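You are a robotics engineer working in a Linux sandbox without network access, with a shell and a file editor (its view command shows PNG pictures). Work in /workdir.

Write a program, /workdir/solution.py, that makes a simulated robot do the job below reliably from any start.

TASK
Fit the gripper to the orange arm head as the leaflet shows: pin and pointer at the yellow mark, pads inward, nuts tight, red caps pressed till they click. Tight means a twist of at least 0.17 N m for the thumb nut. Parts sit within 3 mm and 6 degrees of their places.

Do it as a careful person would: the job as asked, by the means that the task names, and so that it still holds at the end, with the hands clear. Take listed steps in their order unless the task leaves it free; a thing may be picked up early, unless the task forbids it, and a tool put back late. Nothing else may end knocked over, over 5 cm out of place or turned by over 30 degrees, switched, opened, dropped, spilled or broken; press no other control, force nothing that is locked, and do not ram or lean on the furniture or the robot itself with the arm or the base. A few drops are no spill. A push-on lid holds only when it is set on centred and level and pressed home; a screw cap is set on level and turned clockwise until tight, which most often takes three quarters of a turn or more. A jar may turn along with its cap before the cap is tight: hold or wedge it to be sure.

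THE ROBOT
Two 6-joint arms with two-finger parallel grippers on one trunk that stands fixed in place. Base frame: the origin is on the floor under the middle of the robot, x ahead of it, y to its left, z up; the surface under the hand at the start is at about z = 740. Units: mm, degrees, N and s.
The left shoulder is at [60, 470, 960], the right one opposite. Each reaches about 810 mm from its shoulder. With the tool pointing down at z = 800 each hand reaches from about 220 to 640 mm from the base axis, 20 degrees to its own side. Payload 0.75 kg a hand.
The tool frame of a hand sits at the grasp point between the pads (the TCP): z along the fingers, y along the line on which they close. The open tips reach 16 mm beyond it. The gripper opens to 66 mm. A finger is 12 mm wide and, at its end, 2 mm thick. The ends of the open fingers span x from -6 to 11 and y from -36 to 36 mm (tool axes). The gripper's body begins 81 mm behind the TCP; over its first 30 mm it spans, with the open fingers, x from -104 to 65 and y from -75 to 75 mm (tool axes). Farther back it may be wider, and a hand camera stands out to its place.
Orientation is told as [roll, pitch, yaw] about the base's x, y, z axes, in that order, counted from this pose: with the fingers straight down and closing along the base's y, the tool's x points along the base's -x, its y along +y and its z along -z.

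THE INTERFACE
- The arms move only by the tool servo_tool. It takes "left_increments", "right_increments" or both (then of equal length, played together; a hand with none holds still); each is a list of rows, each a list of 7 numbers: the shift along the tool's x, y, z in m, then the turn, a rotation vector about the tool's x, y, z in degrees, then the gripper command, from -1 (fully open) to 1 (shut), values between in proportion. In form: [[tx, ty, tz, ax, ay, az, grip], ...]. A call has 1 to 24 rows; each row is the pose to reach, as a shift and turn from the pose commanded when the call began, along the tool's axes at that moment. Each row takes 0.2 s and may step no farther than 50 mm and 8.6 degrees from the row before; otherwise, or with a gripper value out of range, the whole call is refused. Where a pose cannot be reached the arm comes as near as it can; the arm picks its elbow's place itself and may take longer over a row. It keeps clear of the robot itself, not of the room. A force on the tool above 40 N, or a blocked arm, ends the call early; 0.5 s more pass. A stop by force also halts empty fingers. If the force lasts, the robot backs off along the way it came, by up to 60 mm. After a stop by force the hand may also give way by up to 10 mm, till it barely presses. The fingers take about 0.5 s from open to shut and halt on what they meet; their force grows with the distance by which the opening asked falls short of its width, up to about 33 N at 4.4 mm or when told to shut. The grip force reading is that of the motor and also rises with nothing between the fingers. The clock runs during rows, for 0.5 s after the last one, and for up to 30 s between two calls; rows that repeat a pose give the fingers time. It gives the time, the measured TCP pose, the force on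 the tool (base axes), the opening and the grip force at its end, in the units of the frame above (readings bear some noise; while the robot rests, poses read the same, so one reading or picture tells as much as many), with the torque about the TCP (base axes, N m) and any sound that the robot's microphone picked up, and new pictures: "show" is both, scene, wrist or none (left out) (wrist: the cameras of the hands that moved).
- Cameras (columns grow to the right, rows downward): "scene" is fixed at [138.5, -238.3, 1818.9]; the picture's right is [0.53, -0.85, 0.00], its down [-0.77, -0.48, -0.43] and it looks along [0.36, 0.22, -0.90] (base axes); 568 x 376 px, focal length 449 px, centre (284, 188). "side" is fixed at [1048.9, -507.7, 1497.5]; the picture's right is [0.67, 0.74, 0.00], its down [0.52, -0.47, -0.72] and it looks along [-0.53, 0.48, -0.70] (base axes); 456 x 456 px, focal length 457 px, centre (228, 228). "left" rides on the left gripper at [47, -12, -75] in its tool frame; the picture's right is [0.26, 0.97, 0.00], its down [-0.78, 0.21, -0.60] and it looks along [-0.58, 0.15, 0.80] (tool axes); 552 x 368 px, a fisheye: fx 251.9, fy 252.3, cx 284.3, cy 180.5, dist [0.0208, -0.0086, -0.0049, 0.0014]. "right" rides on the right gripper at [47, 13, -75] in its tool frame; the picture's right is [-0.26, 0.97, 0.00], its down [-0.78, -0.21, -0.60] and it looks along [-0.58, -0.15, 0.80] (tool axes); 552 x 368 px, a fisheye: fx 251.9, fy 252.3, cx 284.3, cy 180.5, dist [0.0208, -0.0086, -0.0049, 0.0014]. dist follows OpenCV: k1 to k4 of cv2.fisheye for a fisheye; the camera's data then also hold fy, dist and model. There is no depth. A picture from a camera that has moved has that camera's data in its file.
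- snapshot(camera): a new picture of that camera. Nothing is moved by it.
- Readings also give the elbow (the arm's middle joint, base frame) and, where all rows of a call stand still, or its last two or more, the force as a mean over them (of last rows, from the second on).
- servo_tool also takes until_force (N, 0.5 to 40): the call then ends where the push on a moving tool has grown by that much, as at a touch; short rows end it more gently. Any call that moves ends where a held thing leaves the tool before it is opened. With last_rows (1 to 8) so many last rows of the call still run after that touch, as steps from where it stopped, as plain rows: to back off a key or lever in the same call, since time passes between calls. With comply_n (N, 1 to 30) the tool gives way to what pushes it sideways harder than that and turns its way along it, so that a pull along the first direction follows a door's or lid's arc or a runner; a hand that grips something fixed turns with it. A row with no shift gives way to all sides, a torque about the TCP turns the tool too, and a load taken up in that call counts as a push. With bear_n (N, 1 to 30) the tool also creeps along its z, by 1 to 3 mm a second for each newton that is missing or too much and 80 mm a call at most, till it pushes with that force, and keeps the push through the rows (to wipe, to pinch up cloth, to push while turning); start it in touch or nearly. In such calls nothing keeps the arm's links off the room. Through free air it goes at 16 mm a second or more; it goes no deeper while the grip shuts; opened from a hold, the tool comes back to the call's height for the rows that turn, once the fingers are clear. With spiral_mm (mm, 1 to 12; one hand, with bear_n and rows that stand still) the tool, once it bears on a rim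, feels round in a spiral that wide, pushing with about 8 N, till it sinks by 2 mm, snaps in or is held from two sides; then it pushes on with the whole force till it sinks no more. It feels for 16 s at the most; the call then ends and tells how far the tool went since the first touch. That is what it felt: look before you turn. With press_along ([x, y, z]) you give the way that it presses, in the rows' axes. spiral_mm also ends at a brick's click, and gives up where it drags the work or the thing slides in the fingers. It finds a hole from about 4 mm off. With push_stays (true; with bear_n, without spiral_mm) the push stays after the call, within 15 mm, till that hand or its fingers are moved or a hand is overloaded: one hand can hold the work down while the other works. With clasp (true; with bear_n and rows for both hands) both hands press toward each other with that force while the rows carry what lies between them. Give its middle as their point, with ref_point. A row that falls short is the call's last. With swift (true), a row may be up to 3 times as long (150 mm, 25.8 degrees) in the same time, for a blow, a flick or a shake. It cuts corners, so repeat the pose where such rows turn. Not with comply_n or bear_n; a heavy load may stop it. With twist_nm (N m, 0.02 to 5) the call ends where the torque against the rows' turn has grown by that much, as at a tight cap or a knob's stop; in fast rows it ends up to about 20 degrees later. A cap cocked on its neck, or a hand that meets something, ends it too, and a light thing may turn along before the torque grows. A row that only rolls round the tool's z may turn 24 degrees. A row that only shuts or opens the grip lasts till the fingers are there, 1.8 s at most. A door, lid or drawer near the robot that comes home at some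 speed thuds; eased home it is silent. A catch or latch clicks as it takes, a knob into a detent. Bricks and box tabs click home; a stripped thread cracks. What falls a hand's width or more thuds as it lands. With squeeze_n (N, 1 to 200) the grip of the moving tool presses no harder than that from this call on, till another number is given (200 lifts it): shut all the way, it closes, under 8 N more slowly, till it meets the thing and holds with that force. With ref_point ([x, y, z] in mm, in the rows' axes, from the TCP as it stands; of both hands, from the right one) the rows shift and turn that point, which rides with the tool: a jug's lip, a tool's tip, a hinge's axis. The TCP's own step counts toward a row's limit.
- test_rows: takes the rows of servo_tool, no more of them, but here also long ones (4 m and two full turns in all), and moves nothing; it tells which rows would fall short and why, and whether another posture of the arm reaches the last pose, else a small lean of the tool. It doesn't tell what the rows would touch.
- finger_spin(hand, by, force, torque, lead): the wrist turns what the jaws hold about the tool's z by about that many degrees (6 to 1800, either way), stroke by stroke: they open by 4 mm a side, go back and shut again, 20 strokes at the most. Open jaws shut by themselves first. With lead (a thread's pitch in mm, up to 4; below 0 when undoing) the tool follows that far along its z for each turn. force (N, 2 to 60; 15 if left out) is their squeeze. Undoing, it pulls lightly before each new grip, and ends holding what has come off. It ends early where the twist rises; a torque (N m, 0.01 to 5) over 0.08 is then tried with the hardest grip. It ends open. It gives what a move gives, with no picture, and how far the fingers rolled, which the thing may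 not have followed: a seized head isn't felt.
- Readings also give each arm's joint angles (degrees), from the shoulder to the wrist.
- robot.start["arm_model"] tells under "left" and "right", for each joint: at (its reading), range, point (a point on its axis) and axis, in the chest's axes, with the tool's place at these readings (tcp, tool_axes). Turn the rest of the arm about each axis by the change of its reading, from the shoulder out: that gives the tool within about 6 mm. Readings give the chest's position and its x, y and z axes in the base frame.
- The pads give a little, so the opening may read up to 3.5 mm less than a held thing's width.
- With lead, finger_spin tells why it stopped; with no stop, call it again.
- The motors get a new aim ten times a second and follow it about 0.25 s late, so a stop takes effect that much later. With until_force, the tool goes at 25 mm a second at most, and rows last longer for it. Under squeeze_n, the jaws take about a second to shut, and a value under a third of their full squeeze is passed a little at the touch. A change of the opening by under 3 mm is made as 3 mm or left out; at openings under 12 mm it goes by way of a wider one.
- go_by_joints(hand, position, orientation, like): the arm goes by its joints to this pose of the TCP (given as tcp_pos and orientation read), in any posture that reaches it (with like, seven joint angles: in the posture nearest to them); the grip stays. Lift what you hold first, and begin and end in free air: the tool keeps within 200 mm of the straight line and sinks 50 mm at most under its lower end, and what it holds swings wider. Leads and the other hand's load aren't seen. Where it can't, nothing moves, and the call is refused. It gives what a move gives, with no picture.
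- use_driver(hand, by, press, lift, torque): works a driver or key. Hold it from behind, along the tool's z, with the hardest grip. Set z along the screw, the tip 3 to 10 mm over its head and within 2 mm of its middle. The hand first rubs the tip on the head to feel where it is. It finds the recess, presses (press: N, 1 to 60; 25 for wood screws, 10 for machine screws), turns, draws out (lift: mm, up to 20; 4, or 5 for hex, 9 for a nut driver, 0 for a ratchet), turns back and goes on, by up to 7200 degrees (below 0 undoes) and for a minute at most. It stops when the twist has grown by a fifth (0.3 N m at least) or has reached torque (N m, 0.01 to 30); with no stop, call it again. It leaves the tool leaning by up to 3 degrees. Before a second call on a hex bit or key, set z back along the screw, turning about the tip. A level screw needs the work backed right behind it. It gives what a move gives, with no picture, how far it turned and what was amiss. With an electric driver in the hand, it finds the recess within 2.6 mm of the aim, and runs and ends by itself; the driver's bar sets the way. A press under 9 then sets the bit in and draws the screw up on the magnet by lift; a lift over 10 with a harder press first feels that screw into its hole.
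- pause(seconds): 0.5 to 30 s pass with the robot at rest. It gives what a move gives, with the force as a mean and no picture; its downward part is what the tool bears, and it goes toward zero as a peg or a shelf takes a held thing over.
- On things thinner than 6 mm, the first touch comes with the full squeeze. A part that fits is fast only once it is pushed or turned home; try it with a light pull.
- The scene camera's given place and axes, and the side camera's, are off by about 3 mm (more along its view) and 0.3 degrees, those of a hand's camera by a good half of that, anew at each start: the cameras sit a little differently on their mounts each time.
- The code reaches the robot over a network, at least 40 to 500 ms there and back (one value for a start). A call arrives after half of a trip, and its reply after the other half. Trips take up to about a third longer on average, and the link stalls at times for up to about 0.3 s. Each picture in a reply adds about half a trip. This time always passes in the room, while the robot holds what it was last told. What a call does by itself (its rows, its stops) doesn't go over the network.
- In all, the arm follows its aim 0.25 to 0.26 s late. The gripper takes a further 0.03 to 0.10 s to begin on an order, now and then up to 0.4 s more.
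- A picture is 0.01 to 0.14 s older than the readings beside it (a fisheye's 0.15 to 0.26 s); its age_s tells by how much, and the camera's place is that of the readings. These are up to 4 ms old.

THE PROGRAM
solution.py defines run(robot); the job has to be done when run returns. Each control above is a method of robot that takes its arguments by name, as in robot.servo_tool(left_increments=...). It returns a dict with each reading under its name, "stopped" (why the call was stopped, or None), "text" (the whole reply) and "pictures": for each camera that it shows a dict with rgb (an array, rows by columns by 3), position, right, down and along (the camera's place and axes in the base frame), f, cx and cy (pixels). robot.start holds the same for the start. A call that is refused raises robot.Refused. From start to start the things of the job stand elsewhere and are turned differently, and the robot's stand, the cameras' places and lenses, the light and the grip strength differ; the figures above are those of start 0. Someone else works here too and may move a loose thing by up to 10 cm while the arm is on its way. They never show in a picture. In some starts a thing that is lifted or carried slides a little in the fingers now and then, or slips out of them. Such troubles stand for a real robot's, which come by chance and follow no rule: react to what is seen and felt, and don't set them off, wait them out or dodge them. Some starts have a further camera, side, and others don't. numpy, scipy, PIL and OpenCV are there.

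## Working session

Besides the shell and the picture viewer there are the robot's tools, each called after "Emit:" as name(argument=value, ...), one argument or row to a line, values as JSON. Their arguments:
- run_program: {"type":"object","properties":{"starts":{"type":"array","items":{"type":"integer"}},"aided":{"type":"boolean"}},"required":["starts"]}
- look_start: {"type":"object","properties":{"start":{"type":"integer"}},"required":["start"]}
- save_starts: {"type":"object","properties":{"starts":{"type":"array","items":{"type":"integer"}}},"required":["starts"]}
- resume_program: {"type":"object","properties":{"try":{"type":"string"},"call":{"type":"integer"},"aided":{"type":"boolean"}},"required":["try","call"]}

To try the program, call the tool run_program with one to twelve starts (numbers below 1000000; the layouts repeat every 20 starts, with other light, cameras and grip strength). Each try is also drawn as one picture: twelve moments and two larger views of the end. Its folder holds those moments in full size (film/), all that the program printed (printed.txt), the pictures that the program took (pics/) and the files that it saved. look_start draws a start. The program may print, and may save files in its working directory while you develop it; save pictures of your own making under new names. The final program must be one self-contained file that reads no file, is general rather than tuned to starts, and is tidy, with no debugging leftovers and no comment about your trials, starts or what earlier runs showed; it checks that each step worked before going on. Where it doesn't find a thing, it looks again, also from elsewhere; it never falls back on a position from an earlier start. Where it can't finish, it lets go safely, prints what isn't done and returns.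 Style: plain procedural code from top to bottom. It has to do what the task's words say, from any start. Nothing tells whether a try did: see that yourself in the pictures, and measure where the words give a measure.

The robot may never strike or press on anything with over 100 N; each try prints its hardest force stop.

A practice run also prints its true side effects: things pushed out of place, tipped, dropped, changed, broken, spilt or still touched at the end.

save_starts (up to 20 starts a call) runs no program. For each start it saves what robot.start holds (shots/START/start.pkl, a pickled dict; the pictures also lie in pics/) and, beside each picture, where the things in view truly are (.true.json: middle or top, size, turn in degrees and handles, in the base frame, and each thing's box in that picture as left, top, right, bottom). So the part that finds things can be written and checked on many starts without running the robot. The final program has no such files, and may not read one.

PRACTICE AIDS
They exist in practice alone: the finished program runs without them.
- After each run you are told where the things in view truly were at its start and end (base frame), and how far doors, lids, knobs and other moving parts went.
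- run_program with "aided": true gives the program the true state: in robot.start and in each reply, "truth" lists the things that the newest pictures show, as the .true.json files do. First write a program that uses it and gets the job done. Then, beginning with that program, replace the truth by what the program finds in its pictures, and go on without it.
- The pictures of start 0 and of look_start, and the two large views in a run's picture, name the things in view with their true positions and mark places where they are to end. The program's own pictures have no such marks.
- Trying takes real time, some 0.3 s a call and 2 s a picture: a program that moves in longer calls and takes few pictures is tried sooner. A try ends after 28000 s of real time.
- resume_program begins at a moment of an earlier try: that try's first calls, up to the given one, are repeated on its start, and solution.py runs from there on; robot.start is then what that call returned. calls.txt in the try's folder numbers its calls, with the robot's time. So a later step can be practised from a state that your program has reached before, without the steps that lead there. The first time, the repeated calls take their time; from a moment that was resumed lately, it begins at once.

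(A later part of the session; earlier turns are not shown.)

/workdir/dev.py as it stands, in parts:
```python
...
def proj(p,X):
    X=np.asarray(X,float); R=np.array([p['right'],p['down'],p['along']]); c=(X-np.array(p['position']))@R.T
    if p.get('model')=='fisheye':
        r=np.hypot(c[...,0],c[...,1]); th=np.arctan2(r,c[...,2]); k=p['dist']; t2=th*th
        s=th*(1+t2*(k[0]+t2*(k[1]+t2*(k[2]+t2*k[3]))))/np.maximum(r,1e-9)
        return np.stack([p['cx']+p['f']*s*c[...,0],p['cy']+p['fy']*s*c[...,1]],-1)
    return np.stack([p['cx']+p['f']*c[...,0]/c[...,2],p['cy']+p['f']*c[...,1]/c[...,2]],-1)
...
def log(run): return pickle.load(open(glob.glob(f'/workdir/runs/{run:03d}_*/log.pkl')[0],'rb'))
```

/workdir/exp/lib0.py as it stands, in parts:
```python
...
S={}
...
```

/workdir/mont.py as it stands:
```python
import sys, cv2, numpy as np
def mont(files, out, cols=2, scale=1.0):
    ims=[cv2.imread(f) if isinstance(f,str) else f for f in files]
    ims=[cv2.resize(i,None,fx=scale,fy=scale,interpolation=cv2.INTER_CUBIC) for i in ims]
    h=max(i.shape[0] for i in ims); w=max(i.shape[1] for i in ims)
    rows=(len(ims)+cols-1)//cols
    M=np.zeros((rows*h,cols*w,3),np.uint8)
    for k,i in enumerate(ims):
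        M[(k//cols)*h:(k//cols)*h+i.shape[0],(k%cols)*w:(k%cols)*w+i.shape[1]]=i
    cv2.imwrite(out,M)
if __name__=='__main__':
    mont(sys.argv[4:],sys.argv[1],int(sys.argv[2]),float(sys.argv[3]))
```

```bash
cd /workdir; cat runs/005_start5/printed.txt
```

```text
[42.29 20.25 85.82  1.15 53.96 -3.22]
gj cmd [0. 0. 0. 0. 0. 0.] q [-0.23  0.3   1.18 -0.32  0.21  0.71] p [437.2 126.5 939.8] F [-4.0, 3.9, -0.9] [0.03, 0.03, 0.05] 1.5
zero cmd [0. 0. 0. 0. 0. 0.] q [-0.23  0.27  1.24 -0.27 -0.03  0.57] p [437.5 126.1 939.9] F [-4.8, 4.2, -0.7] [0.06, 0.03, 0.06] 2.4
zero cmd [0. 0. 0. 0. 0. 0.] q [-0.19  0.36  1.09 -0.28 -0.06  0.62] p [437.9 125.3 940.1] F [-2.7, 2.8, -0.7] [0.01, 0.06, 0.04] 3.3
zero cmd [0. 0. 0. 0. 0. 0.] q [-0.18  0.37  1.06 -0.28 -0.04  0.63] p [437.9 125.2 940.2] F [-2.2, 3.3, -0.2] [0.04, 0.04, 0.07] 4.2
zero cmd [0. 0. 0. 0. 0. 0.] q [-0.18  0.39  1.02 -0.28 -0.02  0.63] p [438.  125.1 940.2] F [-2.2, 1.9, 0.0] [0.07, 0.02, 0.03] 5.2
zero cmd [0. 0. 0. 0. 0. 0.] q [-0.16  0.42  0.98 -0.29 -0.01  0.66] p [438.  124.9 940.2] F [-2.6, 2.8, 0.4] [0.07, 0.03, 0.08] 6.1
zero cmd [0. 0. 0. 0. 0. 0.] q [-0.16  0.37  1.06 -0.29 -0.14  0.66] p [438.  124.8 940.3] F [-2.8, 3.0, -0.2] [0.02, 0.03, 0.06] 7.0
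pause cmd [0. 0. 0. 0. 0. 0.] q [-0.15  0.45  0.93 -0.25 -0.09  0.55] p [438.2 124.4 940.3] F [-2.3, 2.4, 1.0] [0.03, 0.01, 0.04] 12.7
pause cmd [0. 0. 0. 0. 0. 0.] q [-0.11  0.5   0.87 -0.26 -0.08  0.6 ] p [438.2 124.  940.2] F [-1.0, 1.4, 0.1] [0.0, 0.01, 0.05] 18.4
pause cmd [0. 0. 0. 0. 0. 0.] q [-0.11  0.59  0.77 -0.23 -0.07  0.49] p [438.4 123.6 940. ] F [-0.8, 2.7, 1.2] [-0.02, 0.03, 0.05] 24.1
j0 cmd [ 0.25  0.   -0.    0.   -0.   -0.  ] q [-0.04  0.6   0.75 -0.21 -0.06  0.45] p [438.  123.1 940. ] F [-2.6, 2.2, -0.1] [-0.02, 0.03, 0.01] 25.0
j0 cmd [ 0.5  0.   0.   0.   0.  -0. ] q [ 0.17  0.6   0.74 -0.14 -0.04  0.22] p [436.6 121.6 940.1] F [-1.5, 1.3, 0.5] [0.03, 0.0, 0.05] 25.9
j0 cmd [ 0.75 -0.    0.   -0.   -0.    0.  ] q [ 0.55  0.59  0.73 -0.26 -0.03  0.27] p [434.5 119.3 940.2] F [-1.6, 2.3, 0.6] [0.02, 0.03, 0.02] 26.8
j0 cmd [ 1.  0.  0. -0. -0.  0.] q [0.56 0.57 0.82 0.01 0.21 0.32] p [433.  119.5 939.6] F [-3.7, 4.2, -1.1] [0.0, -0.01, 0.04] 27.7
j0 cmd [ 1.25  0.    0.    0.   -0.    0.  ] q [0.87 0.68 0.68 0.04 0.34 0.21] p [431.2 117.3 939.3] F [-3.9, 3.7, -1.0] [-0.07, -0.04, 0.02] 28.6
j0 cmd [ 1.5  0.   0.  -0.  -0.   0. ] q [1.23 0.67 0.72 0.06 0.32 0.16] p [428.9 115.  939.2] F [-3.4, 4.3, -1.2] [-0.01, 0.03, -0.02] 29.5
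j0 cmd [ 1.25  0.    0.    0.   -0.    0.  ] q [1.23 0.69 0.65 0.06 0.36 0.16] p [429.  114.9 939.4] F [-3.1, 2.3, -0.1] [-0.04, -0.02, 0.0] 30.4
j0 cmd [ 1.  0.  0. -0. -0.  0.] q [ 1.21  0.72  0.61  0.18  0.39 -0.22] p [429.  114.7 939.4] F [-3.0, 3.1, 0.0] [-0.07, -0.07, 0.06] 31.3
j0 cmd [ 0.75 -0.    0.   -0.   -0.    0.  ] q [ 1.21  0.68  0.67  0.06  0.36 -0.15] p [429.1 115.1 939.4] F [-3.5, 3.0, -0.1] [-0.02, 0.0, -0.05] 32.2
j0 cmd [ 0.5 -0.   0.   0.  -0.   0. ] q [ 0.76  0.69  0.61  0.09  0.21 -0.21] p [432.4 117.4 939.8] F [-1.3, 1.3, 0.5] [0.05, 0.01, -0.07] 33.2
j0 cmd [ 0.25  0.    0.    0.   -0.   -0.  ] q [ 0.6   0.7   0.6  -0.01  0.2  -0.21] p [433.6 118.6 939.8] F [-1.8, 1.0, 0.0] [-0.01, 0.05, -0.01] 34.1
j0 cmd [ 0. -0.  0.  0. -0.  0.] q [ 0.37  0.7   0.56 -0.04  0.24 -0.12] p [435.1 120.1 940. ] F [-2.2, 1.1, 0.4] [-0.02, 0.0, 0.03] 35.0
j0 cmd [-0.25  0.    0.    0.   -0.    0.  ] q [ 0.07  0.72  0.54  0.    0.24 -0.23] p [436.9 121.9 939.9] F [-1.7, 2.3, 0.3] [0.01, 0.07, 0.02] 35.9
j0 cmd [-0.5  0.   0.   0.  -0.   0. ] q [-0.05  0.73  0.53 -0.11  0.24 -0.19] p [437.9 122.9 939.9] F [-1.7, 1.0, 0.2] [0.0, 0.02, 0.04] 36.8
j0 cmd [-0.75 -0.    0.   -0.   -0.    0.  ] q [-0.25  0.75  0.51 -0.31  0.22  0.11] p [439.6 124.6 939.8] F [-1.3, 0.5, -0.1] [0.01, 0.02, -0.06] 37.7
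j0 cmd [-0.5  0.   0.   0.  -0.   0. ] q [-0.27  0.77  0.49 -0.38  0.23  0.33] p [439.9 124.8 939.8] F [-0.2, 0.0, 1.2] [0.02, 0.07, 0.02] 38.7
j0 cmd [-0.25 -0.    0.    0.   -0.    0.  ] q [-0.27  0.77  0.49 -0.38  0.23  0.33] p [439.9 124.8 939.8] F [-1.5, 0.6, -0.1] [0.05, 0.01, 0.0] 39.6
j0 cmd [ 0. -0.  0. -0. -0. -0.] q [-0.25  0.77  0.5  -0.39  0.21  0.35] p [439.8 124.7 939.7] F [-0.5, 0.9, 0.2] [0.04, 0.06, 0.02] 40.5
j1 cmd [ 0.    0.25  0.    0.   -0.    0.  ] q [-0.25  0.78  0.57 -0.02  0.15  0.13] p [439.  124.  939.3] F [-2.4, 2.7, 0.3] [-0.03, -0.05, 0.05] 41.4
j1 cmd [ 0.   0.5  0.   0.  -0.  -0. ] q [-0.25  0.87  0.59 -0.01 -0.06  0.13] p [439.4 123.6 938.6] F [-1.2, 0.2, 1.8] [0.08, 0.03, 0.05] 42.3
j1 cmd [ 0.    0.75  0.   -0.   -0.    0.  ] q [-0.21  1.19  0.56 -0.04 -0.05  0.18] p [439.2 123.4 935.9] F [-2.9, 1.9, -0.2] [-0.03, -0.03, 0.01] 43.2
j1 cmd [ 0.  1.  0. -0. -0. -0.] q [-0.19  1.59  0.56 -0.08  0.05  0.21] p [438.8 123.7 932.2] F [-3.6, 2.8, -0.1] [0.01, -0.04, 0.06] 44.1
j1 cmd [ 0.    1.25  0.   -0.   -0.   -0.  ] q [-0.19  1.64  0.49 -0.07 -0.03  0.21] p [439.2 123.3 932.3] F [0.1, 0.4, 1.8] [0.04, 0.05, 0.03] 45.0
j1 cmd [ 0.   1.5 -0.  -0.   0.  -0. ] q [-0.19  1.95  0.55 -0.05 -0.1   0.1 ] p [439.  123.4 929.2] F [-3.0, 1.7, 0.4] [-0.02, 0.0, 0.0] 45.9
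j1 cmd [ 0.    1.25  0.   -0.   -0.   -0.  ] q [-0.19  2.03  0.61 -0.05  0.27  0.  ] p [437.8 124.4 927.8] F [-3.7, 2.5, -0.7] [-0.08, -0.08, 0.05] 46.8
j1 cmd [ 0.  1.  0. -0. -0. -0.] q [-0.18  1.98  0.63 -0.06  0.4   0.02] p [437.4 124.7 928. ] F [-1.5, 2.3, -0.9] [0.02, 0.06, 0.01] 47.7
j1 cmd [ 0.    0.75  0.   -0.    0.   -0.  ] q [-0.17  2.    0.56 -0.17  0.23  0.09] p [438.2 124.3 928.3] F [0.9, 0.1, 0.3] [-0.04, -0.01, -0.07] 48.6
j1 cmd [ 0.   0.5  0.  -0.   0.   0. ] q [-0.15  2.01  0.49 -0.06 -0.11  0.14] p [439. 123. 929.] F [2.4, -2.9, -0.8] [0.04, 0.01, -0.03] 49.6
j1 cmd [ 0.    0.25  0.   -0.   -0.    0.  ] q [-0.13  2.01  0.52 -0.08  0.07  0.17] p [438.4 123.4 928.7] F [1.5, -1.4, -1.6] [-0.02, -0.06, -0.04] 50.5
j1 cmd [ 0. -0.  0. -0. -0. -0.] q [-0.2   1.96  0.42 -0.02  0.23 -0.02] p [438.7 123.7 929.6] F [2.6, -1.1, -0.6] [0.01, 0.04, -0.04] 51.4
j1 cmd [ 0.   -0.25 -0.   -0.    0.   -0.  ] q [-0.15  1.69  0.44 -0.15  0.16  0.1 ] p [438.8 123.5 931.9] F [2.6, -1.9, -1.6] [-0.06, -0.01, -0.03] 52.3
j1 cmd [ 0.  -0.5  0.  -0.  -0.  -0. ] q [-0.14  1.5   0.37 -0.4   0.42  0.26] p [438.9 124.2 933.8] F [2.9, -0.9, -1.4] [0.03, 0.07, -0.05] 53.2
j1 cmd [ 0.   -0.75  0.   -0.   -0.   -0.  ] q [-0.15  1.18  0.5  -0.38  0.31  0.25] p [438.8 124.3 936. ] F [1.9, -0.4, -1.2] [-0.01, -0.02, -0.03] 54.1
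j1 cmd [ 0.  -0.5  0.  -0.  -0.  -0. ] q [-0.15  1.18  0.45 -0.38  0.25  0.25] p [439.1 124.  936.3] F [3.5, -1.9, -0.7] [0.02, 0.01, -0.05] 55.1
j1 cmd [ 0.   -0.25 -0.   -0.    0.    0.  ] q [-0.14  1.18  0.4  -0.23  0.01  0.17] p [439.6 123.  936.9] F [0.8, -0.9, -1.2] [-0.01, -0.05, 0.03] 56.1
j1 cmd [ 0. -0.  0. -0. -0.  0.] q [-0.14  1.17  0.39  0.05  0.04 -0.09] p [439.  122.4 937. ] F [2.4, -2.6, -0.5] [0.05, 0.04, 0.07] 57.0
j2 cmd [ 0.   -0.    0.25 -0.   -0.    0.  ] q [-0.1   1.17  0.41 -0.09  0.11  0.03] p [438.8 122.7 936.8] F [2.9, -2.0, 0.3] [0.0, 0.03, -0.02] 58.0
j2 cmd [ 0.  -0.   0.5  0.  -0.   0. ] q [-0.12  1.18  0.96 -0.09 -0.34  0.  ] p [438.  123.6 933.9] F [3.6, -1.8, 0.3] [-0.07, -0.02, 0.0] 58.9
j2 cmd [ 0.   -0.    0.75 -0.    0.   -0.  ] q [-0.13  1.14  1.1   0.12  0.17 -0.13] p [435.9 124.8 932.9] F [0.2, -0.5, -0.4] [-0.02, -0.04, 0.02] 59.9
j2 cmd [ 0. -0.  1. -0. -0. -0.] q [-0.11  1.18  1.14  0.08  0.09  0.01] p [435.9 124.7 932.4] F [3.1, -2.9, 1.1] [0.07, 0.02, 0.03] 60.8
j2 cmd [ 0.   -0.    1.25 -0.   -0.   -0.  ] q [-0.08  1.18  1.64  0.06 -0.22  0.03] p [434.7 125.6 929.6] F [2.4, -1.5, -0.2] [-0.04, 0.02, 0.0] 61.6
j2 cmd [ 0.  -0.   1.5 -0.  -0.  -0. ] q [-0.11  1.13  1.9  -0.02 -0.22 -0.04] p [434.1 126.8 928.6] F [2.2, -2.9, 0.5] [0.05, 0.06, -0.03] 62.6
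j2 cmd [ 0.   -0.    1.25 -0.   -0.   -0.  ] q [-0.1   1.09  1.97 -0.03 -0.26 -0.03] p [433.9 126.9 928.5] F [1.6, -0.6, -0.7] [-0.06, -0.02, -0.06] 63.5
j2 cmd [ 0. -0.  1. -0. -0. -0.] q [-0.09  1.12  1.8  -0.05  0.18 -0.  ] p [433.4 127.3 928.8] F [-2.5, 2.2, -1.8] [-0.04, -0.03, -0.02] 64.4
j2 cmd [ 0.    0.    0.75 -0.   -0.   -0.  ] q [-0.07  1.12  1.41 -0.15  0.47 -0.02] p [434.2 126.7 930.9] F [-2.7, 2.7, -1.5] [-0.04, 0.0, -0.04] 65.3
j2 cmd [ 0.  -0.   0.5 -0.  -0.  -0. ] q [-0.09  1.13  1.33  0.1   0.15 -0.08] p [434.9 125.3 931.6] F [-0.4, 1.8, -0.9] [0.05, 0.04, 0.06] 66.2
j2 cmd [ 0.   -0.    0.25 -0.   -0.   -0.  ] q [-0.1   1.16  1.05  0.1   0.39 -0.09] p [435.4 125.  932.7] F [-2.4, 1.4, -2.0] [-0.02, -0.03, -0.03] 67.1
j2 cmd [ 0. -0.  0. -0. -0. -0.] q [-0.11  1.14  0.83  0.09  0.23  0.  ] p [436.7 124.  934.4] F [-0.5, 1.3, -1.4] [0.07, 0.03, -0.01] 68.0
j2 cmd [ 0.    0.   -0.25 -0.   -0.   -0.  ] q [-0.1   1.12  0.52  0.12  0.46 -0.09] p [437.1 123.3 936.2] F [-3.0, 2.2, -1.0] [-0.07, -0.03, -0.02] 68.9
j2 cmd [ 0.   0.  -0.5 -0.  -0.  -0. ] q [-0.07  1.14  0.31  0.11  0.16  0.04] p [438.5 121.8 937.7] F [-1.0, 1.4, -1.0] [-0.03, 0.0, 0.02] 70.0
j2 cmd [ 0.   -0.   -0.75 -0.   -0.   -0.  ] q [-0.07  1.09 -0.02  0.02  0.43 -0.  ] p [439.2 121.5 939.8] F [-2.1, 3.4, -1.3] [-0.06, -0.01, -0.01] 70.9
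j2 cmd [ 0.   0.  -0.5  0.  -0.  -0. ] q [-0.09  1.1  -0.04 -0.03  0.04 -0.08] p [440.4 120.8 940.3] F [1.0, -1.1, -0.3] [0.03, 0.06, -0.05] 71.8
j2 cmd [ 0.    0.   -0.25 -0.   -0.   -0.  ] q [-0.11  1.09 -0.01 -0.01 -0.08 -0.11] p [440.7 120.7 940.3] F [3.2, -1.6, 1.1] [-0.03, 0.0, -0.01] 72.7
j2 cmd [ 0. -0.  0.  0. -0. -0.] q [-0.1   1.1   0.35 -0.02 -0.25 -0.1 ] p [439.8 121.5 938.2] F [3.4, -2.0, 0.4] [0.01, 0.08, -0.01] 73.6
j3 cmd [ 0.   -0.    0.    0.25 -0.   -0.  ] q [-0.04  1.08  0.4   0.09  0.23  0.07] p [437.9 122.1 937.6] F [0.4, -1.0, -0.7] [-0.02, -0.08, 0.02] 74.5
j3 cmd [ 0.  -0.   0.   0.5 -0.  -0. ] q [-0.05  1.06  0.43  0.31  0.02  0.03] p [437.9 121.3 937.8] F [2.7, -2.6, 0.3] [0.06, 0.03, -0.03] 75.4
j3 cmd [ 0.   -0.    0.    0.75 -0.   -0.  ] q [-0.04  1.05  0.45  0.31  0.02  0.04] p [437.8 121.3 937.8] F [2.4, -0.7, 0.3] [0.03, 0.01, -0.02] 76.3
j3 cmd [ 0. -0.  0.  1. -0. -0.] q [-0.06  1.06  0.44  1.02  0.14 -0.01] p [436.3 120.2 937.7] F [0.0, -1.4, -1.4] [0.0, -0.04, -0.01] 77.2
j3 cmd [ 0.   -0.    0.    1.25 -0.   -0.  ] q [-0.04  1.08  0.44  1.23  0.02 -0.03] p [436.1 119.4 937.6] F [3.4, -3.3, 1.0] [0.04, 0.05, -0.02] 78.2
j3 cmd [ 0.  -0.   0.   1.5 -0.  -0. ] q [-0.03  1.07  0.48  1.22 -0.   -0.02] p [436.  119.4 937.5] F [1.9, -1.1, -0.5] [0.03, 0.03, -0.02] 79.1
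j3 cmd [ 0.   -0.    0.    1.25 -0.   -0.  ] q [-0.03  1.07  0.48  1.22 -0.   -0.02] p [436.  119.4 937.5] F [1.2, -1.1, 0.4] [0.02, -0.01, -0.04] 80.0
j3 cmd [ 0. -0.  0.  1. -0. -0.] q [-0.07  1.06  0.5   1.36 -0.   -0.13] p [435.9 119.4 937.5] F [1.7, -2.1, 1.5] [0.0, -0.01, 0.0] 80.9
j3 cmd [ 0.   -0.    0.    0.75 -0.   -0.  ] q [-0.05  1.08  0.41  0.82 -0.05  0.02] p [437.2 120.  937.9] F [2.7, -2.0, 0.1] [0.02, 0.06, 0.0] 81.8
j3 cmd [ 0.   0.   0.   0.5 -0.  -0. ] q [-0.05  1.06  0.44  0.81  0.04  0.02] p [436.9 120.3 937.8] F [-0.2, -0.4, -0.1] [-0.03, -0.07, 0.01] 82.7
j3 cmd [ 0.   -0.    0.    0.25 -0.   -0.  ] q [-0.01  1.03  0.53  0.4  -0.24  0.11] p [437.8 120.6 937.8] F [2.8, -2.8, 0.9] [0.03, 0.04, -0.05] 83.6
j3 cmd [ 0. -0.  0. -0. -0. -0.] q [-0.02  1.02  0.56  0.4  -0.26  0.1 ] p [437.8 120.7 937.7] F [1.3, -1.4, -0.6] [-0.04, -0.02, 0.02] 84.5
j3 cmd [ 0.   -0.    0.   -0.25 -0.   -0.  ] q [-0.02  1.05  0.54 -0.44 -0.11  0.21] p [439.1 122.8 937.3] F [0.3, 0.3, -0.1] [-0.08, -0.01, -0.04] 85.4
j3 cmd [ 0.  -0.   0.  -0.5 -0.  -0. ] q [-0.01  1.05  0.54 -0.46  0.09  0.23] p [438.6 123.2 937.1] F [-0.4, -0.1, -0.2] [-0.05, -0.01, -0.02] 86.3
j3 cmd [ 0.    0.    0.   -0.75 -0.   -0.  ] q [-0.01  1.04  0.52 -0.67  0.11  0.26] p [439.  123.6 937.3] F [-0.9, 0.8, 0.4] [-0.02, 0.06, 0.09] 87.2
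j3 cmd [ 0.  -0.   0.  -0.5 -0.  -0. ] q [-0.03  1.04  0.5  -0.62  0.13  0.13] p [439.  123.6 937.4] F [-0.9, 0.7, 0.5] [-0.01, 0.05, 0.06] 88.2
j3 cmd [ 0.    0.    0.   -0.25 -0.   -0.  ] q [-0.01  1.05  0.5  -0.45 -0.07  0.23] p [439.1 122.7 937.5] F [1.6, -0.3, 0.4] [0.04, 0.03, -0.03] 89.1
j3 cmd [ 0.  0.  0. -0. -0. -0.] q [-0.02  1.07  0.48 -0.44 -0.07  0.22] p [439.2 122.7 937.5] F [0.9, -1.3, 0.0] [0.09, 0.09, -0.05] 90.0
j4 cmd [ 0.    0.    0.    0.    0.25 -0.  ] q [-0.04  1.01  0.58 -0.14  0.41  0.12] p [437.2 123.5 936.9] F [-2.2, 2.7, -0.3] [-0.02, -0.06, -0.02] 90.9
j4 cmd [ 0.   0.   0.  -0.   0.5 -0. ] q [-0.04  1.    0.57 -0.14  0.42  0.12] p [437.2 123.5 937. ] F [0.7, -0.7, 0.6] [0.07, 0.04, -0.01] 91.8
j4 cmd [ 0.    0.    0.    0.    0.75 -0.  ] q [-0.04  1.01  0.62 -0.13  0.27  0.11] p [437.4 123.3 936.8] F [3.6, -3.6, 1.1] [0.06, 0.04, 0.04] 92.7
j4 cmd [ 0. -0.  0. -0.  1. -0.] q [-0.04  1.06  0.51  0.13  0.83  0.15] p [435.9 123.7 936.4] F [0.4, -0.9, -0.1] [-0.04, -0.08, 0.01] 93.6
j4 cmd [ 0.   -0.    0.   -0.    1.25 -0.  ] q [-0.02  1.02  0.57 -0.21  1.4   0.18] p [434.8 125.7 935.8] F [-0.3, 0.5, -0.1] [0.04, -0.01, 0.0] 94.8
j4 cmd [ 0.   0.   0.   0.   1.5 -0. ] q [-0.03  1.04  0.5  -0.11  1.76  0.11] p [434.  126.1 935.7] F [-2.3, 2.4, -0.9] [-0.04, -0.03, 0.01] 95.7
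j4 cmd [ 0.   -0.    0.   -0.    1.25 -0.  ] q [-0.03  1.04  0.49 -0.11  1.77  0.11] p [434.  126.1 935.8] F [-1.4, 2.4, -0.5] [-0.08, -0.01, 0.02] 96.6
j4 cmd [ 0. -0.  0. -0.  1. -0.] q [-0.01  1.    0.59 -0.21  1.31  0.18] p [434.9 125.5 936. ] F [-1.2, 0.0, -1.0] [0.02, 0.05, -0.03] 97.5
j4 cmd [ 0.    0.    0.    0.    0.75 -0.  ] q [-0.02  1.02  0.51 -0.19  1.06  0.16] p [435.8 124.7 936.5] F [-1.1, 0.9, -0.3] [-0.01, 0.07, -0.01] 98.4
j4 cmd [ 0.   0.   0.  -0.   0.5 -0. ] q [ 0.02  1.03  0.49 -0.32  1.08  0.28] p [435.9 124.7 936.6] F [-1.6, 1.9, 0.0] [-0.01, 0.05, -0.02] 99.3
j4 cmd [ 0.   -0.    0.    0.    0.25 -0.  ] q [ 0.    0.95  0.61 -0.38  0.63  0.2 ] p [436.8 124.3 937. ] F [-1.1, 2.4, 0.0] [0.01, 0.02, -0.02] 100.2
j4 cmd [ 0.  0.  0.  0. -0. -0.] q [-0.03  1.05  0.44 -0.13  0.3   0.11] p [437.9 122.8 937.5] F [1.2, -0.3, -0.1] [0.02, 0.06, -0.02] 101.1
j4 cmd [ 0.   -0.    0.   -0.   -0.25 -0.  ] q [-0.02  0.99  0.52 -0.23 -0.12  0.19] p [438.8 122.2 938. ] F [0.5, -0.2, 0.8] [0.02, 0.06, -0.03] 102.0
j4 cmd [ 0.   0.   0.   0.  -0.5 -0. ] q [-0.05  1.01  0.53 -0.01 -0.24  0.12] p [438.8 121.7 937.9] F [-0.7, 0.6, -0.6] [0.06, 0.0, 0.01] 102.9
j4 cmd [ 0.    0.    0.    0.   -0.75 -0.  ] q [-0.04  0.99  0.47 -0.06 -0.57  0.07] p [439.9 120.9 938.8] F [1.3, 0.0, 0.2] [0.03, 0.06, -0.01] 103.8
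j4 cmd [ 0.   0.   0.   0.  -0.5 -0. ] q [-0.04  1.    0.46 -0.07 -0.46  0.07] p [439.7 121.1 938.7] F [0.5, 0.1, 0.6] [-0.06, -0.01, 0.03] 104.8
j4 cmd [ 0.   -0.    0.    0.   -0.25 -0.  ] q [-0.01  0.98  0.48 -0.21 -0.47  0.19] p [439.7 121.2 938.7] F [2.5, -1.6, 0.9] [0.01, 0.05, -0.02] 105.7
j4 cmd [ 0.  0.  0.  0. -0. -0.] q [0.01 1.03 0.46 0.08 0.02 0.13] p [437.9 121.5 937.9] F [-0.1, 0.0, -0.1] [0.01, -0.07, 0.03] 106.5
down cmd [ 0.    0.16  0.34  0.01 -0.51 -0.01] q [ 0.    1.01  0.54  0.07 -0.45  0.22] p [438.8 120.8 938.1] F [1.9, -2.1, 0.8] [0.01, 0.05, -0.01] 107.8
down cmd [ 0.    0.33  0.68  0.02 -1.01 -0.03] q [ 0.    1.09  0.66  0.09 -0.85  0.21] p [439.3 120.3 937.1] F [0.3, -1.7, 1.9] [0.02, 0.03, 0.02] 109.2
down cmd [ 0.    0.51  1.01  0.02 -1.51 -0.04] q [-0.02  1.04  1.22  0.11 -1.46  0.16] p [438.9 120.9 934.8] F [1.5, -1.1, 1.5] [0.05, 0.04, 0.02] 110.5
down cmd [ 0.    0.68  1.33  0.03 -2.01 -0.05] q [-0.01  1.08  1.43  0.12 -1.8   0.16] p [438.9 120.8 933.6] F [-0.3, -0.2, 1.9] [0.07, 0.06, 0.0] 111.8
down cmd [ 0.    0.86  1.65  0.04 -2.51 -0.06] q [-0.03  1.32  1.81  0.13 -2.32  0.12] p [438.8 121.1 929.7] F [0.7, -0.5, 1.3] [0.05, 0.11, 0.03] 113.1
down cmd [ 0.    1.05  1.96  0.05 -3.01 -0.08] q [-0.02  1.58  2.18  0.14 -2.96  0.12] p [438.8 121.  925.8] F [1.1, -0.4, 1.7] [0.03, 0.03, 0.02] 114.4
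down cmd [ 0.    1.24  2.26  0.06 -3.5  -0.09] q [-0.04  1.71  2.51  0.16 -3.41  0.08] p [438.7 121.3 923.2] F [0.6, -1.6, 1.7] [0.04, 0.04, 0.06] 115.7
down cmd [ 0.    1.44  2.56  0.06 -4.   -0.1 ] q [-0.02  1.92  2.62  0.16 -3.84  0.09] p [439.1 120.7 921.1] F [1.0, -0.3, 2.1] [0.05, 0.09, 0.02] 117.0
up cmd [ 0.    1.24  2.26  0.06 -3.5  -0.09] q [-0.01  1.94  2.63  0.14 -3.66  0.11] p [438.6 121.1 920.7] F [-0.2, -1.0, 0.7] [-0.03, -0.02, 0.02] 117.9
up cmd [ 0.    1.05  1.96  0.05 -3.01 -0.08] q [-0.03  1.94  2.63  0.24 -3.16  0.03] p [437.3 122.1 920.1] F [-1.6, 2.5, -0.2] [-0.07, -0.03, 0.02] 118.8
up cmd [ 0.    0.86  1.65  0.04 -2.51 -0.06] q [-0.05  1.95  2.56  0.21 -2.5   0.04] p [436.1 123.5 919.7] F [-2.7, 2.1, -1.2] [-0.05, -0.02, 0.05] 119.7
up cmd [ 0.    0.68  1.33  0.03 -2.01 -0.05] q [-0.02  1.92  2.37  0.19 -2.18  0.08] p [435.9 123.4 920.8] F [-2.5, 1.9, -1.2] [-0.02, -0.04, 0.02] 120.6
up cmd [ 0.    0.51  1.01  0.02 -1.51 -0.04] q [-0.02  1.9   2.19  0.16 -1.68  0.11] p [435.4 123.9 921.5] F [-0.3, 0.8, -2.1] [-0.02, -0.03, 0.0] 121.5
up cmd [ 0.    0.33  0.68  0.02 -1.01 -0.03] q [-0.02  1.94  1.62  0.15 -1.05  0.12] p [436.  123.4 923.9] F [-1.1, 0.5, -1.6] [-0.03, -0.01, 0.01] 122.4
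up cmd [ 0.    0.16  0.34  0.01 -0.51 -0.01] q [ 0.    1.86  1.62  0.12 -0.67  0.17] p [435.  124.1 924.2] F [-0.5, 1.0, -3.0] [-0.03, -0.02, 0.02] 123.4
up cmd [ 0.  0.  0.  0. -0. -0.] q [ 0.01  1.84  1.03  0.11 -0.16  0.19] p [435.9 123.2 927.4] F [0.3, 0.2, -3.8] [-0.05, -0.03, 0.03] 124.3
down cmd [ 0.    0.16  0.34  0.01 -0.51 -0.01] q [ 0.    1.77  0.97  0.13 -0.32  0.17] p [436.6 122.6 928.6] F [1.7, -1.5, -2.4] [0.02, 0.03, 0.02] 125.6
down cmd [ 0.    0.33  0.68  0.02 -1.01 -0.03] q [-0.03  1.67  1.09  0.18 -0.95  0.11] p [437.8 121.7 929.4] F [3.0, -2.2, -0.9] [0.0, 0.03, 0.02] 126.8
down cmd [ 0.    0.51  1.01  0.02 -1.51 -0.04] q [-0.04  1.73  1.03  0.21 -1.26  0.07] p [438.8 120.9 929.5] F [2.8, -2.4, -0.2] [0.05, 0.03, 0.02] 128.2
down cmd [ 0.    0.68  1.33  0.03 -2.01 -0.05] q [-0.05  1.7   1.53  0.23 -1.92  0.04] p [438.6 121.1 927.5] F [3.1, -1.5, 1.6] [0.08, 0.08, 0.0] 129.5
down cmd [ 0.    0.86  1.65  0.04 -2.51 -0.06] q [-0.08  1.7   1.76  0.26 -2.25 -0.  ] p [438.7 121.3 926.5] F [0.9, -2.0, 2.0] [0.05, 0.02, 0.05] 130.8
down cmd [ 0.    1.05  1.96  0.05 -3.01 -0.08] q [-0.03  1.69  1.96  0.13 -2.75  0.12] p [439.1 120.8 925.9] F [1.2, -1.6, 1.9] [0.05, 0.05, 0.02] 132.1
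down cmd [ 0.    1.24  2.26  0.06 -3.5  -0.09] q [-0.02  1.7   2.38  0.15 -3.38  0.1 ] p [439.  120.8 924. ] F [-0.4, -0.4, 2.0] [0.02, 0.06, -0.01] 133.4
down cmd [ 0.    1.44  2.56  0.06 -4.   -0.1 ] q [-0.02  1.88  2.63  0.16 -3.8   0.09] p [439.  120.8 921.4] F [0.5, -0.8, 1.3] [0.06, 0.05, 0.03] 134.7
up cmd [ 0.    1.24  2.26  0.06 -3.5  -0.09] q [ 0.01  1.9   2.65  0.14 -3.65  0.13] p [438.4 121.1 920.9] F [0.0, 0.3, 0.3] [-0.02, -0.06, 0.0] 135.6
up cmd [ 0.    1.05  1.96  0.05 -3.01 -0.08] q [-0.07  1.92  2.58  0.26 -3.09 -0.01] p [437.5 122.3 920.5] F [-2.0, 1.7, 0.3] [0.01, -0.04, 0.0] 136.6
up cmd [ 0.    0.86  1.65  0.04 -2.51 -0.06] q [-0.02  1.91  2.57  0.2  -2.57  0.07] p [436.1 123.2 920.1] F [-2.8, 1.5, -1.3] [-0.05, -0.05, 0.01] 137.5
up cmd [ 0.    0.68  1.33  0.03 -2.01 -0.05] q [-0.    1.91  2.28  0.18 -2.08  0.11] p [435.9 123.2 921.3] F [-2.1, 3.0, -0.8] [-0.04, -0.04, 0.0] 138.4
up cmd [ 0.    0.51  1.01  0.02 -1.51 -0.04] q [ 0.    1.91  2.14  0.16 -1.74  0.13] p [435.6 123.5 921.8] F [-1.1, 1.3, -2.3] [0.01, -0.05, -0.01] 139.3
up cmd [ 0.    0.33  0.68  0.02 -1.01 -0.03] q [ 0.01  1.84  1.87  0.14 -1.19  0.16] p [435.3 123.7 923.5] F [-1.1, 1.4, -1.7] [-0.03, -0.04, 0.01] 140.2
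up cmd [ 0.    0.16  0.34  0.01 -0.51 -0.01] q [-0.    1.83  1.42  0.13 -0.63  0.16] p [435.7 123.5 925.7] F [-0.7, 0.6, -1.0] [-0.02, -0.02, 0.02] 141.1
up cmd [ 0.  0.  0.  0. -0. -0.] q [-0.    1.8   1.09  0.11 -0.19  0.18] p [435.8 123.4 927.4] F [-0.5, -0.6, -2.5] [-0.05, -0.03, 0.05] 142.0
```

```bash
cd /workdir; mkdir -p src; cat > geo.py <<'E'
"""development tool: measure part geometry from close-ups"""
import numpy as np, cv2, pickle
from scipy.spatial.transform import Rotation as Rot
from scipy.optimize import least_squares
np.set_printoptions(precision=2,suppress=True,linewidth=200)
def pose(p=(0,0,0),r=(0,0,0)):
    T=np.eye(4); T[:3,:3]=Rot.from_rotvec(np.radians(r)).as_matrix(); T[:3,3]=p; return T
def inv(T): return np.linalg.inv(T)
def ap(T,X): return X@T[:3,:3].T+T[:3,3]
def camT(p):
    T=np.eye(4); T[:3,:3]=Rot.from_matrix(np.array([p['right'],p['down'],p['along']]).T).as_matrix(); T[:3,3]=p['position']; return T
def pix(p,c):
    if p.get('model')=='fisheye':
        r=np.hypot(c[...,0],c[...,1]); th=np.arctan2(r,c[...,2]); k=p['dist']; t2=th*th
        s=th*(1+t2*(k[0]+t2*(k[1]+t2*(k[2]+t2*k[3]))))/np.maximum(r,1e-9)
        return np.stack([p['cx']+p['f']*s*c[...,0],p['cy']+p['fy']*s*c[...,1]],-1)
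    return np.stack([p['cx']-.5+p['f']*c[...,0]/c[...,2],p['cy']-.5+p['f']*c[...,1]/c[...,2]],-1)
def ray(p,uv):
    uv=np.asarray(uv,float)
    if p.get('model')=='fisheye':
        x=(uv[...,0]-p['cx'])/p['f']; y=(uv[...,1]-p['cy'])/p['fy']; d=np.hypot(x,y); th=d.copy(); k=p['dist']
        for _ in range(8): t2=th*th; th=d/(1+t2*(k[0]+t2*(k[1]+t2*(k[2]+t2*k[3]))))
        s=np.sin(th)/np.maximum(d,1e-9); return np.stack([x*s,y*s,np.cos(th)],-1)
    v=np.stack([(uv[...,0]-p['cx']+.5)/p['f'],(uv[...,1]-p['cy']+.5)/p['f'],np.ones(uv.shape[:-1])],-1); return v/np.linalg.norm(v,axis=-1,keepdims=True)
def box(x0,x1,y0,y1,z0,z1,**k): return prism([(x0,y0),(x1,y0),(x1,y1),(x0,y1)],z0,z1,**k)
def prism(poly,z0,z1,n=10,e='tbv'): return dict(poly=np.array(poly,float),z=(z0,z1),n=n,e=e)
def cyl(x,y,r,z0,z1,n=32,e='tbv',r1=None): return dict(c=(x,y),r=r,r1=r if r1 is None else r1,z=(z0,z1),n=n,e=e)
def octa(a,b,c,cy=None):
    cy=c if cy is None else cy
    return [(a,-b+cy),(a,b-cy),(a-c,b),(-a+c,b),(-a,b-cy),(-a,-b+cy),(-a+c,-b),(a-c,-b)]
def hull(s):
    if 'c' in s:
        a=np.arange(24)*np.pi/12; N=np.c_[np.cos(a),np.sin(a)]; k=(s['r']-s['r1'])/max(s['z'][1]-s['z'][0],1e-3); b=N@s['c']+s['r']*.992+k*s['z'][0]; N=np.c_[N,np.full(24,k)]
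    else:
        P=s['poly']; E=np.roll(P,-1,0)-P; N=np.c_[E[:,1],-E[:,0]]/np.linalg.norm(E,axis=1)[:,None]; b=(N*P).sum(1); N=np.c_[N,np.zeros(len(N))]
    return np.r_[N,[[0,0,1],[0,0,-1]]],np.r_[b,s['z'][1],-s['z'][0]]
def edges(model,eye):
    P=[];D=[]
    for s in model:
        z0,z1=s['z']; n=s['n']
        if 'c' in s:
            a=(np.arange(n)+.3)*2*np.pi/n
            for f,z,r in (('t',z1,s['r1']),('b',z0,s['r'])):
                if f in s['e']: P.append(np.c_[s['c'][0]+r*np.cos(a),s['c'][1]+r*np.sin(a),np.full(n,z)]); D.append(np.c_[-np.sin(a),np.cos(a),0*a])
            if 'v' in s['e']:
                d=eye[:2]-s['c']; a0=np.arctan2(d[1],d[0]); b=np.arccos(min(1,s['r']/np.hypot(*d))); t=(np.arange(8)+.5)/8; r=s['r']+(s['r1']-s['r'])*t
                for a in (a0+b,a0-b): P.append(np.c_[s['c'][0]+r*np.cos(a),s['c'][1]+r*np.sin(a),z0+(z1-z0)*t]); D.append(np.tile([0,0,1.],(8,1)))
        else:
            Q=s['poly']; t=((np.arange(n)+.7)/(n+.4))[:,None]; L=[]
            for a,b in zip(Q,np.roll(Q,-1,0)):
                if 't' in s['e']: L.append(([*a,z1],[*b,z1]))
                if 'b' in s['e']: L.append(([*a,z0],[*b,z0]))
                if 'v' in s['e']: L.append(([*a,z0],[*a,z1]))
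            for a,b in L:
                a=np.array(a);b=np.array(b); P.append(a+(b-a)*t); D.append(np.tile((b-a)/np.linalg.norm(b-a),(n,1)))
    return np.concatenate(P),np.concatenate(D)
def visible(model,P,eye):
    ok=np.ones(len(P),bool); V=eye-P
    for s in model:
        if s['z'][1]-s['z'][0]<.5: continue
        A,b=hull(s); num=b-.15-P@A.T; den=V@A.T; t=num/np.where(abs(den)<1e-9,1e-9,den)
        lo=np.where(den<0,t,0).max(1); hi=np.where(den>=0,t,1).min(1); ok&=~(hi>np.maximum(lo,0))
    return ok
def fmask(p):
    im=p['rgb']; m=np.zeros(im.shape[:2],np.uint8)
    if p.get('model')!='fisheye': return m
    return p['fm']
def prep(l):
    p=l['pic']; p['img']=cv2.GaussianBlur(p['rgb'].astype(np.float32),(0,0),.7); m=np.zeros(p['rgb'].shape[:2],np.uint8)
    if p.get('model')=='fisheye':
        A=np.array([(214,99),(213,125),(130,330),(130,368),(0,368),(0,108)]); B=np.array([(368,139),(355,160),(385,368),(552,368),(552,215),(470,205)])
        for q in (A,B):
            q=q.copy()
            if l['cam']=='right': q[:,0]=568-q[:,0]
            cv2.fillPoly(m,[q],1)
        yy,xx=np.mgrid[:368,:552]; m[np.hypot(xx-284,yy-180)>268]=1; m[:3]=1; m[-3:]=1; m[:,-3:]=1
    p['fm']=cv2.dilate(m,np.ones((7,7))); return p
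def seen(p,model,T):
    eye=inv(T)[:3,3]; P,D=edges(model,eye); uv=pix(p,ap(T,P)); t=pix(p,ap(T,P+.1*D))-uv; ln=np.linalg.norm(t,axis=1); t/=ln[:,None]+1e-9
    H,W=p['fm'].shape; ok=visible(model,P,eye)&(uv[:,0]>2)&(uv[:,0]<W-3)&(uv[:,1]>2)&(uv[:,1]<H-3)
    ok[ok]&=p['fm'][uv[ok,1].round().astype(int),uv[ok,0].round().astype(int)]==0
    return ok,uv,np.c_[-t[:,1],t[:,0]]
def match(p,uv,n,sig):
    s=np.arange(-int(5*sig+3),int(5*sig+3)+1)*.5; q=(uv[:,None]+n[:,None]*s[:,None]).astype(np.float32)
    a=cv2.remap(p['img'],q[...,0],q[...,1],cv2.INTER_CUBIC); g=np.linalg.norm(a[:,2:]-a[:,:-2],axis=2); s=s[1:-1]
    pk=(g[:,1:-1]>g[:,:-2])&(g[:,1:-1]>=g[:,2:]); w=g[:,1:-1]**2/(g[:,1:-1]**2+64)
    sc=pk*w*np.exp(-.5*(s[1:-1]/sig)**2); i=sc.argmax(1); k=np.arange(len(i)); a,b,c=g[k,i],g[k,i+1],g[k,i+2]
    return s[i+1]+.25*(a-c)/np.minimum(a-2*b+c,-1e-6)*(sc[k,i]>0),w[k,i]*(sc[k,i]>0)
def coarse(p,model,T,R=45,rolls=(-4,-2,0,2,4)):
    gx=cv2.Sobel(p['img'],-1,1,0)/8; gy=cv2.Sobel(p['img'],-1,0,1)/8; maps=[]
    for a in np.arange(8)*np.pi/8:
        g=((gx*np.cos(a)+gy*np.sin(a))**2).sum(2); o=((-gx*np.sin(a)+gy*np.cos(a))**2).sum(2); g=np.maximum(g-o,0); g=g/(g+40)*(p['fm']==0); maps.append(np.pad(cv2.GaussianBlur(cv2.dilate(g,np.ones((3,3))),(0,0),1.2),R))
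    best=(-1,)
    for ro in rolls:
        T1=pose(r=(0,0,ro))@T; ok,uv,n=seen(p,model,T1); S=np.zeros((2*R+1,2*R+1))
        for (u,v),b in zip(uv[ok].round().astype(int),np.round(np.arctan2(n[ok,1],n[ok,0])/(np.pi/8)).astype(int)%8): S+=maps[b][v:v+2*R+1,u:u+2*R+1]
        S/=max(ok.sum(),1); j=np.unravel_index(S.argmax(),S.shape)
        if S[j]>best[0] and ok.any():
            c=uv[ok].mean(0); a,b=ray(p,c),ray(p,c+[j[1]-R,j[0]-R]); best=(S[j],pose(r=np.degrees(np.cross(a,b)))@T1)
    return best[1]
def bundle(pics,Ts,build,par,free,sigs=(4,3,2,1.5,1,1),prior=(8,8,8,4,4,4),T0=None):
    Ts=list(Ts); T0=list(T0 or Ts); par=dict(par)
    for sig in sigs:
        model=build(par); obs=[]
        for p,T in zip(pics,Ts):
            ok,uv,n=seen(p,model,T); d,w=match(p,uv[ok],n[ok],sig); obs.append((ok,uv[ok]+n[ok]*d[:,None],n[ok],np.sqrt(w)))
        ms=[build({**par,k:par[k]+.1}) for k in free]; nf=len(free); dx=np.zeros(nf+6*len(Ts)); Js=[];rs=[];ws=[]
        for i,(p,T,(ok,tg,n,w)) in enumerate(zip(pics,Ts,obs)):
            eye=inv(T)[:3,3]; P=edges(model,eye)[0][ok]; f=lambda T,P:((pix(p,ap(T,P))-tg)*n).sum(1); r=f(T,P); J=np.zeros((len(r),len(dx)))
            for k,m in enumerate(ms): J[:,k]=(f(T,edges(m,eye)[0][ok])-r)/.1
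            for k,e in enumerate(np.eye(6)*.01): J[:,nf+6*i+k]=(f(T@pose(e[:3],e[3:]),P)-r)/.01
            Js.append(J);rs.append(r);ws.append(w)
        J=np.concatenate(Js);r=np.concatenate(rs);w=np.concatenate(ws); pr=np.r_[np.full(nf,.5),np.tile(1/np.array(prior,float)**2,len(Ts))]
        x0=np.r_[np.zeros(nf),np.concatenate([np.r_[(inv(a)@b)[:3,3],np.degrees(Rot.from_matrix((inv(a)@b)[:3,:3]).as_rotvec())] for a,b in zip(T0,Ts)])]
        for it in range(8):
            W=w**2/(1+((r+J@dx)/(.5*sig))**2)**2; dx=-np.linalg.solve(J.T@(W[:,None]*J)+np.diag(pr),J.T@(W*r)+pr*x0)
        for k,name in enumerate(free): par[name]+=dx[k]
        Ts=[T@pose(dx[nf+6*i:nf+6*i+3],dx[nf+6*i+3:nf+6*i+6]) for i,T in enumerate(Ts)]
    return Ts,par
def overlay(p,model,T,s=3,pad=12,size=620):
    ok,uv,n=seen(p,model,T); lo=np.maximum(uv[ok].min(0)-pad,0).astype(int); hi=np.minimum(uv[ok].max(0)+pad,p['rgb'].shape[1::-1]).astype(int); s=size/(hi-lo).max()
    im=p['rgb'][lo[1]:hi[1],lo[0]:hi[0],::-1]; im=cv2.resize(im,None,fx=s,fy=s,interpolation=cv2.INTER_CUBIC)
    for u in (uv[ok]-lo+.5)*s-.5: cv2.circle(im,tuple((u*16).astype(int)),20,(255,0,255),-1,cv2.LINE_AA,4)
    return im[::-1,::-1]
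E
cat > g1.py <<'E'
from geo import *
from dev import log,mont
L=log(4)
def plate(a): return [prism(octa(74,25,a['c']),0,12),cyl(0,0,a['r0'],12,12,e='t',n=48),cyl(a['p'],0,a['rp'],12,12,e='t'),cyl(a['s'],0,a['rs'],12,12,e='t'),cyl(-a['s'],0,a['rs'],12,12,e='t')]
par=dict(c=8,r0=15,p=36,rp=7,s=60,rs=5)
ids=[32,33,34,35,36]; pics=[prep(L[i]) for i in ids]
Ts=[coarse(p,plate(par),inv(camT(p))@pose((485,360,740),(0,0,-78))) for p in pics]
Ts,par=bundle(pics,Ts,plate,par,list(par)); Ts,par=bundle(pics,Ts,plate,par,list(par)); print({k:round(v,2) for k,v in par.items()})
for p,T in zip(pics,Ts):
    W=camT(p)@T; print(W[:3,3],np.degrees(Rot.from_matrix(W[:3,:3]@pose(r=(0,0,78))[:3,:3]).as_rotvec()))
mont([overlay(p,plate(par),T) for p,T in zip(pics,Ts)],'view/a.png',3)
E
python3 g1.py
```

```text
{'c': np.float64(8.04), 'r0': np.float64(15.14), 'p': np.float64(35.18), 'rp': np.float64(6.94), 's': np.float64(59.35), 'rs': np.float64(4.69)}
[482.69 357.5  739.42] [-3.63 -1.73  3.52]
[484.91 358.8  739.7 ] [-3.26 -0.86  3.25]
[483.74 355.53 740.33] [-3.77  0.07  3.46]
[480.23 368.49 736.32] [-3.44  3.23  3.96]
[482.32 356.34 738.91] [-3.8  -0.83  3.18]
```

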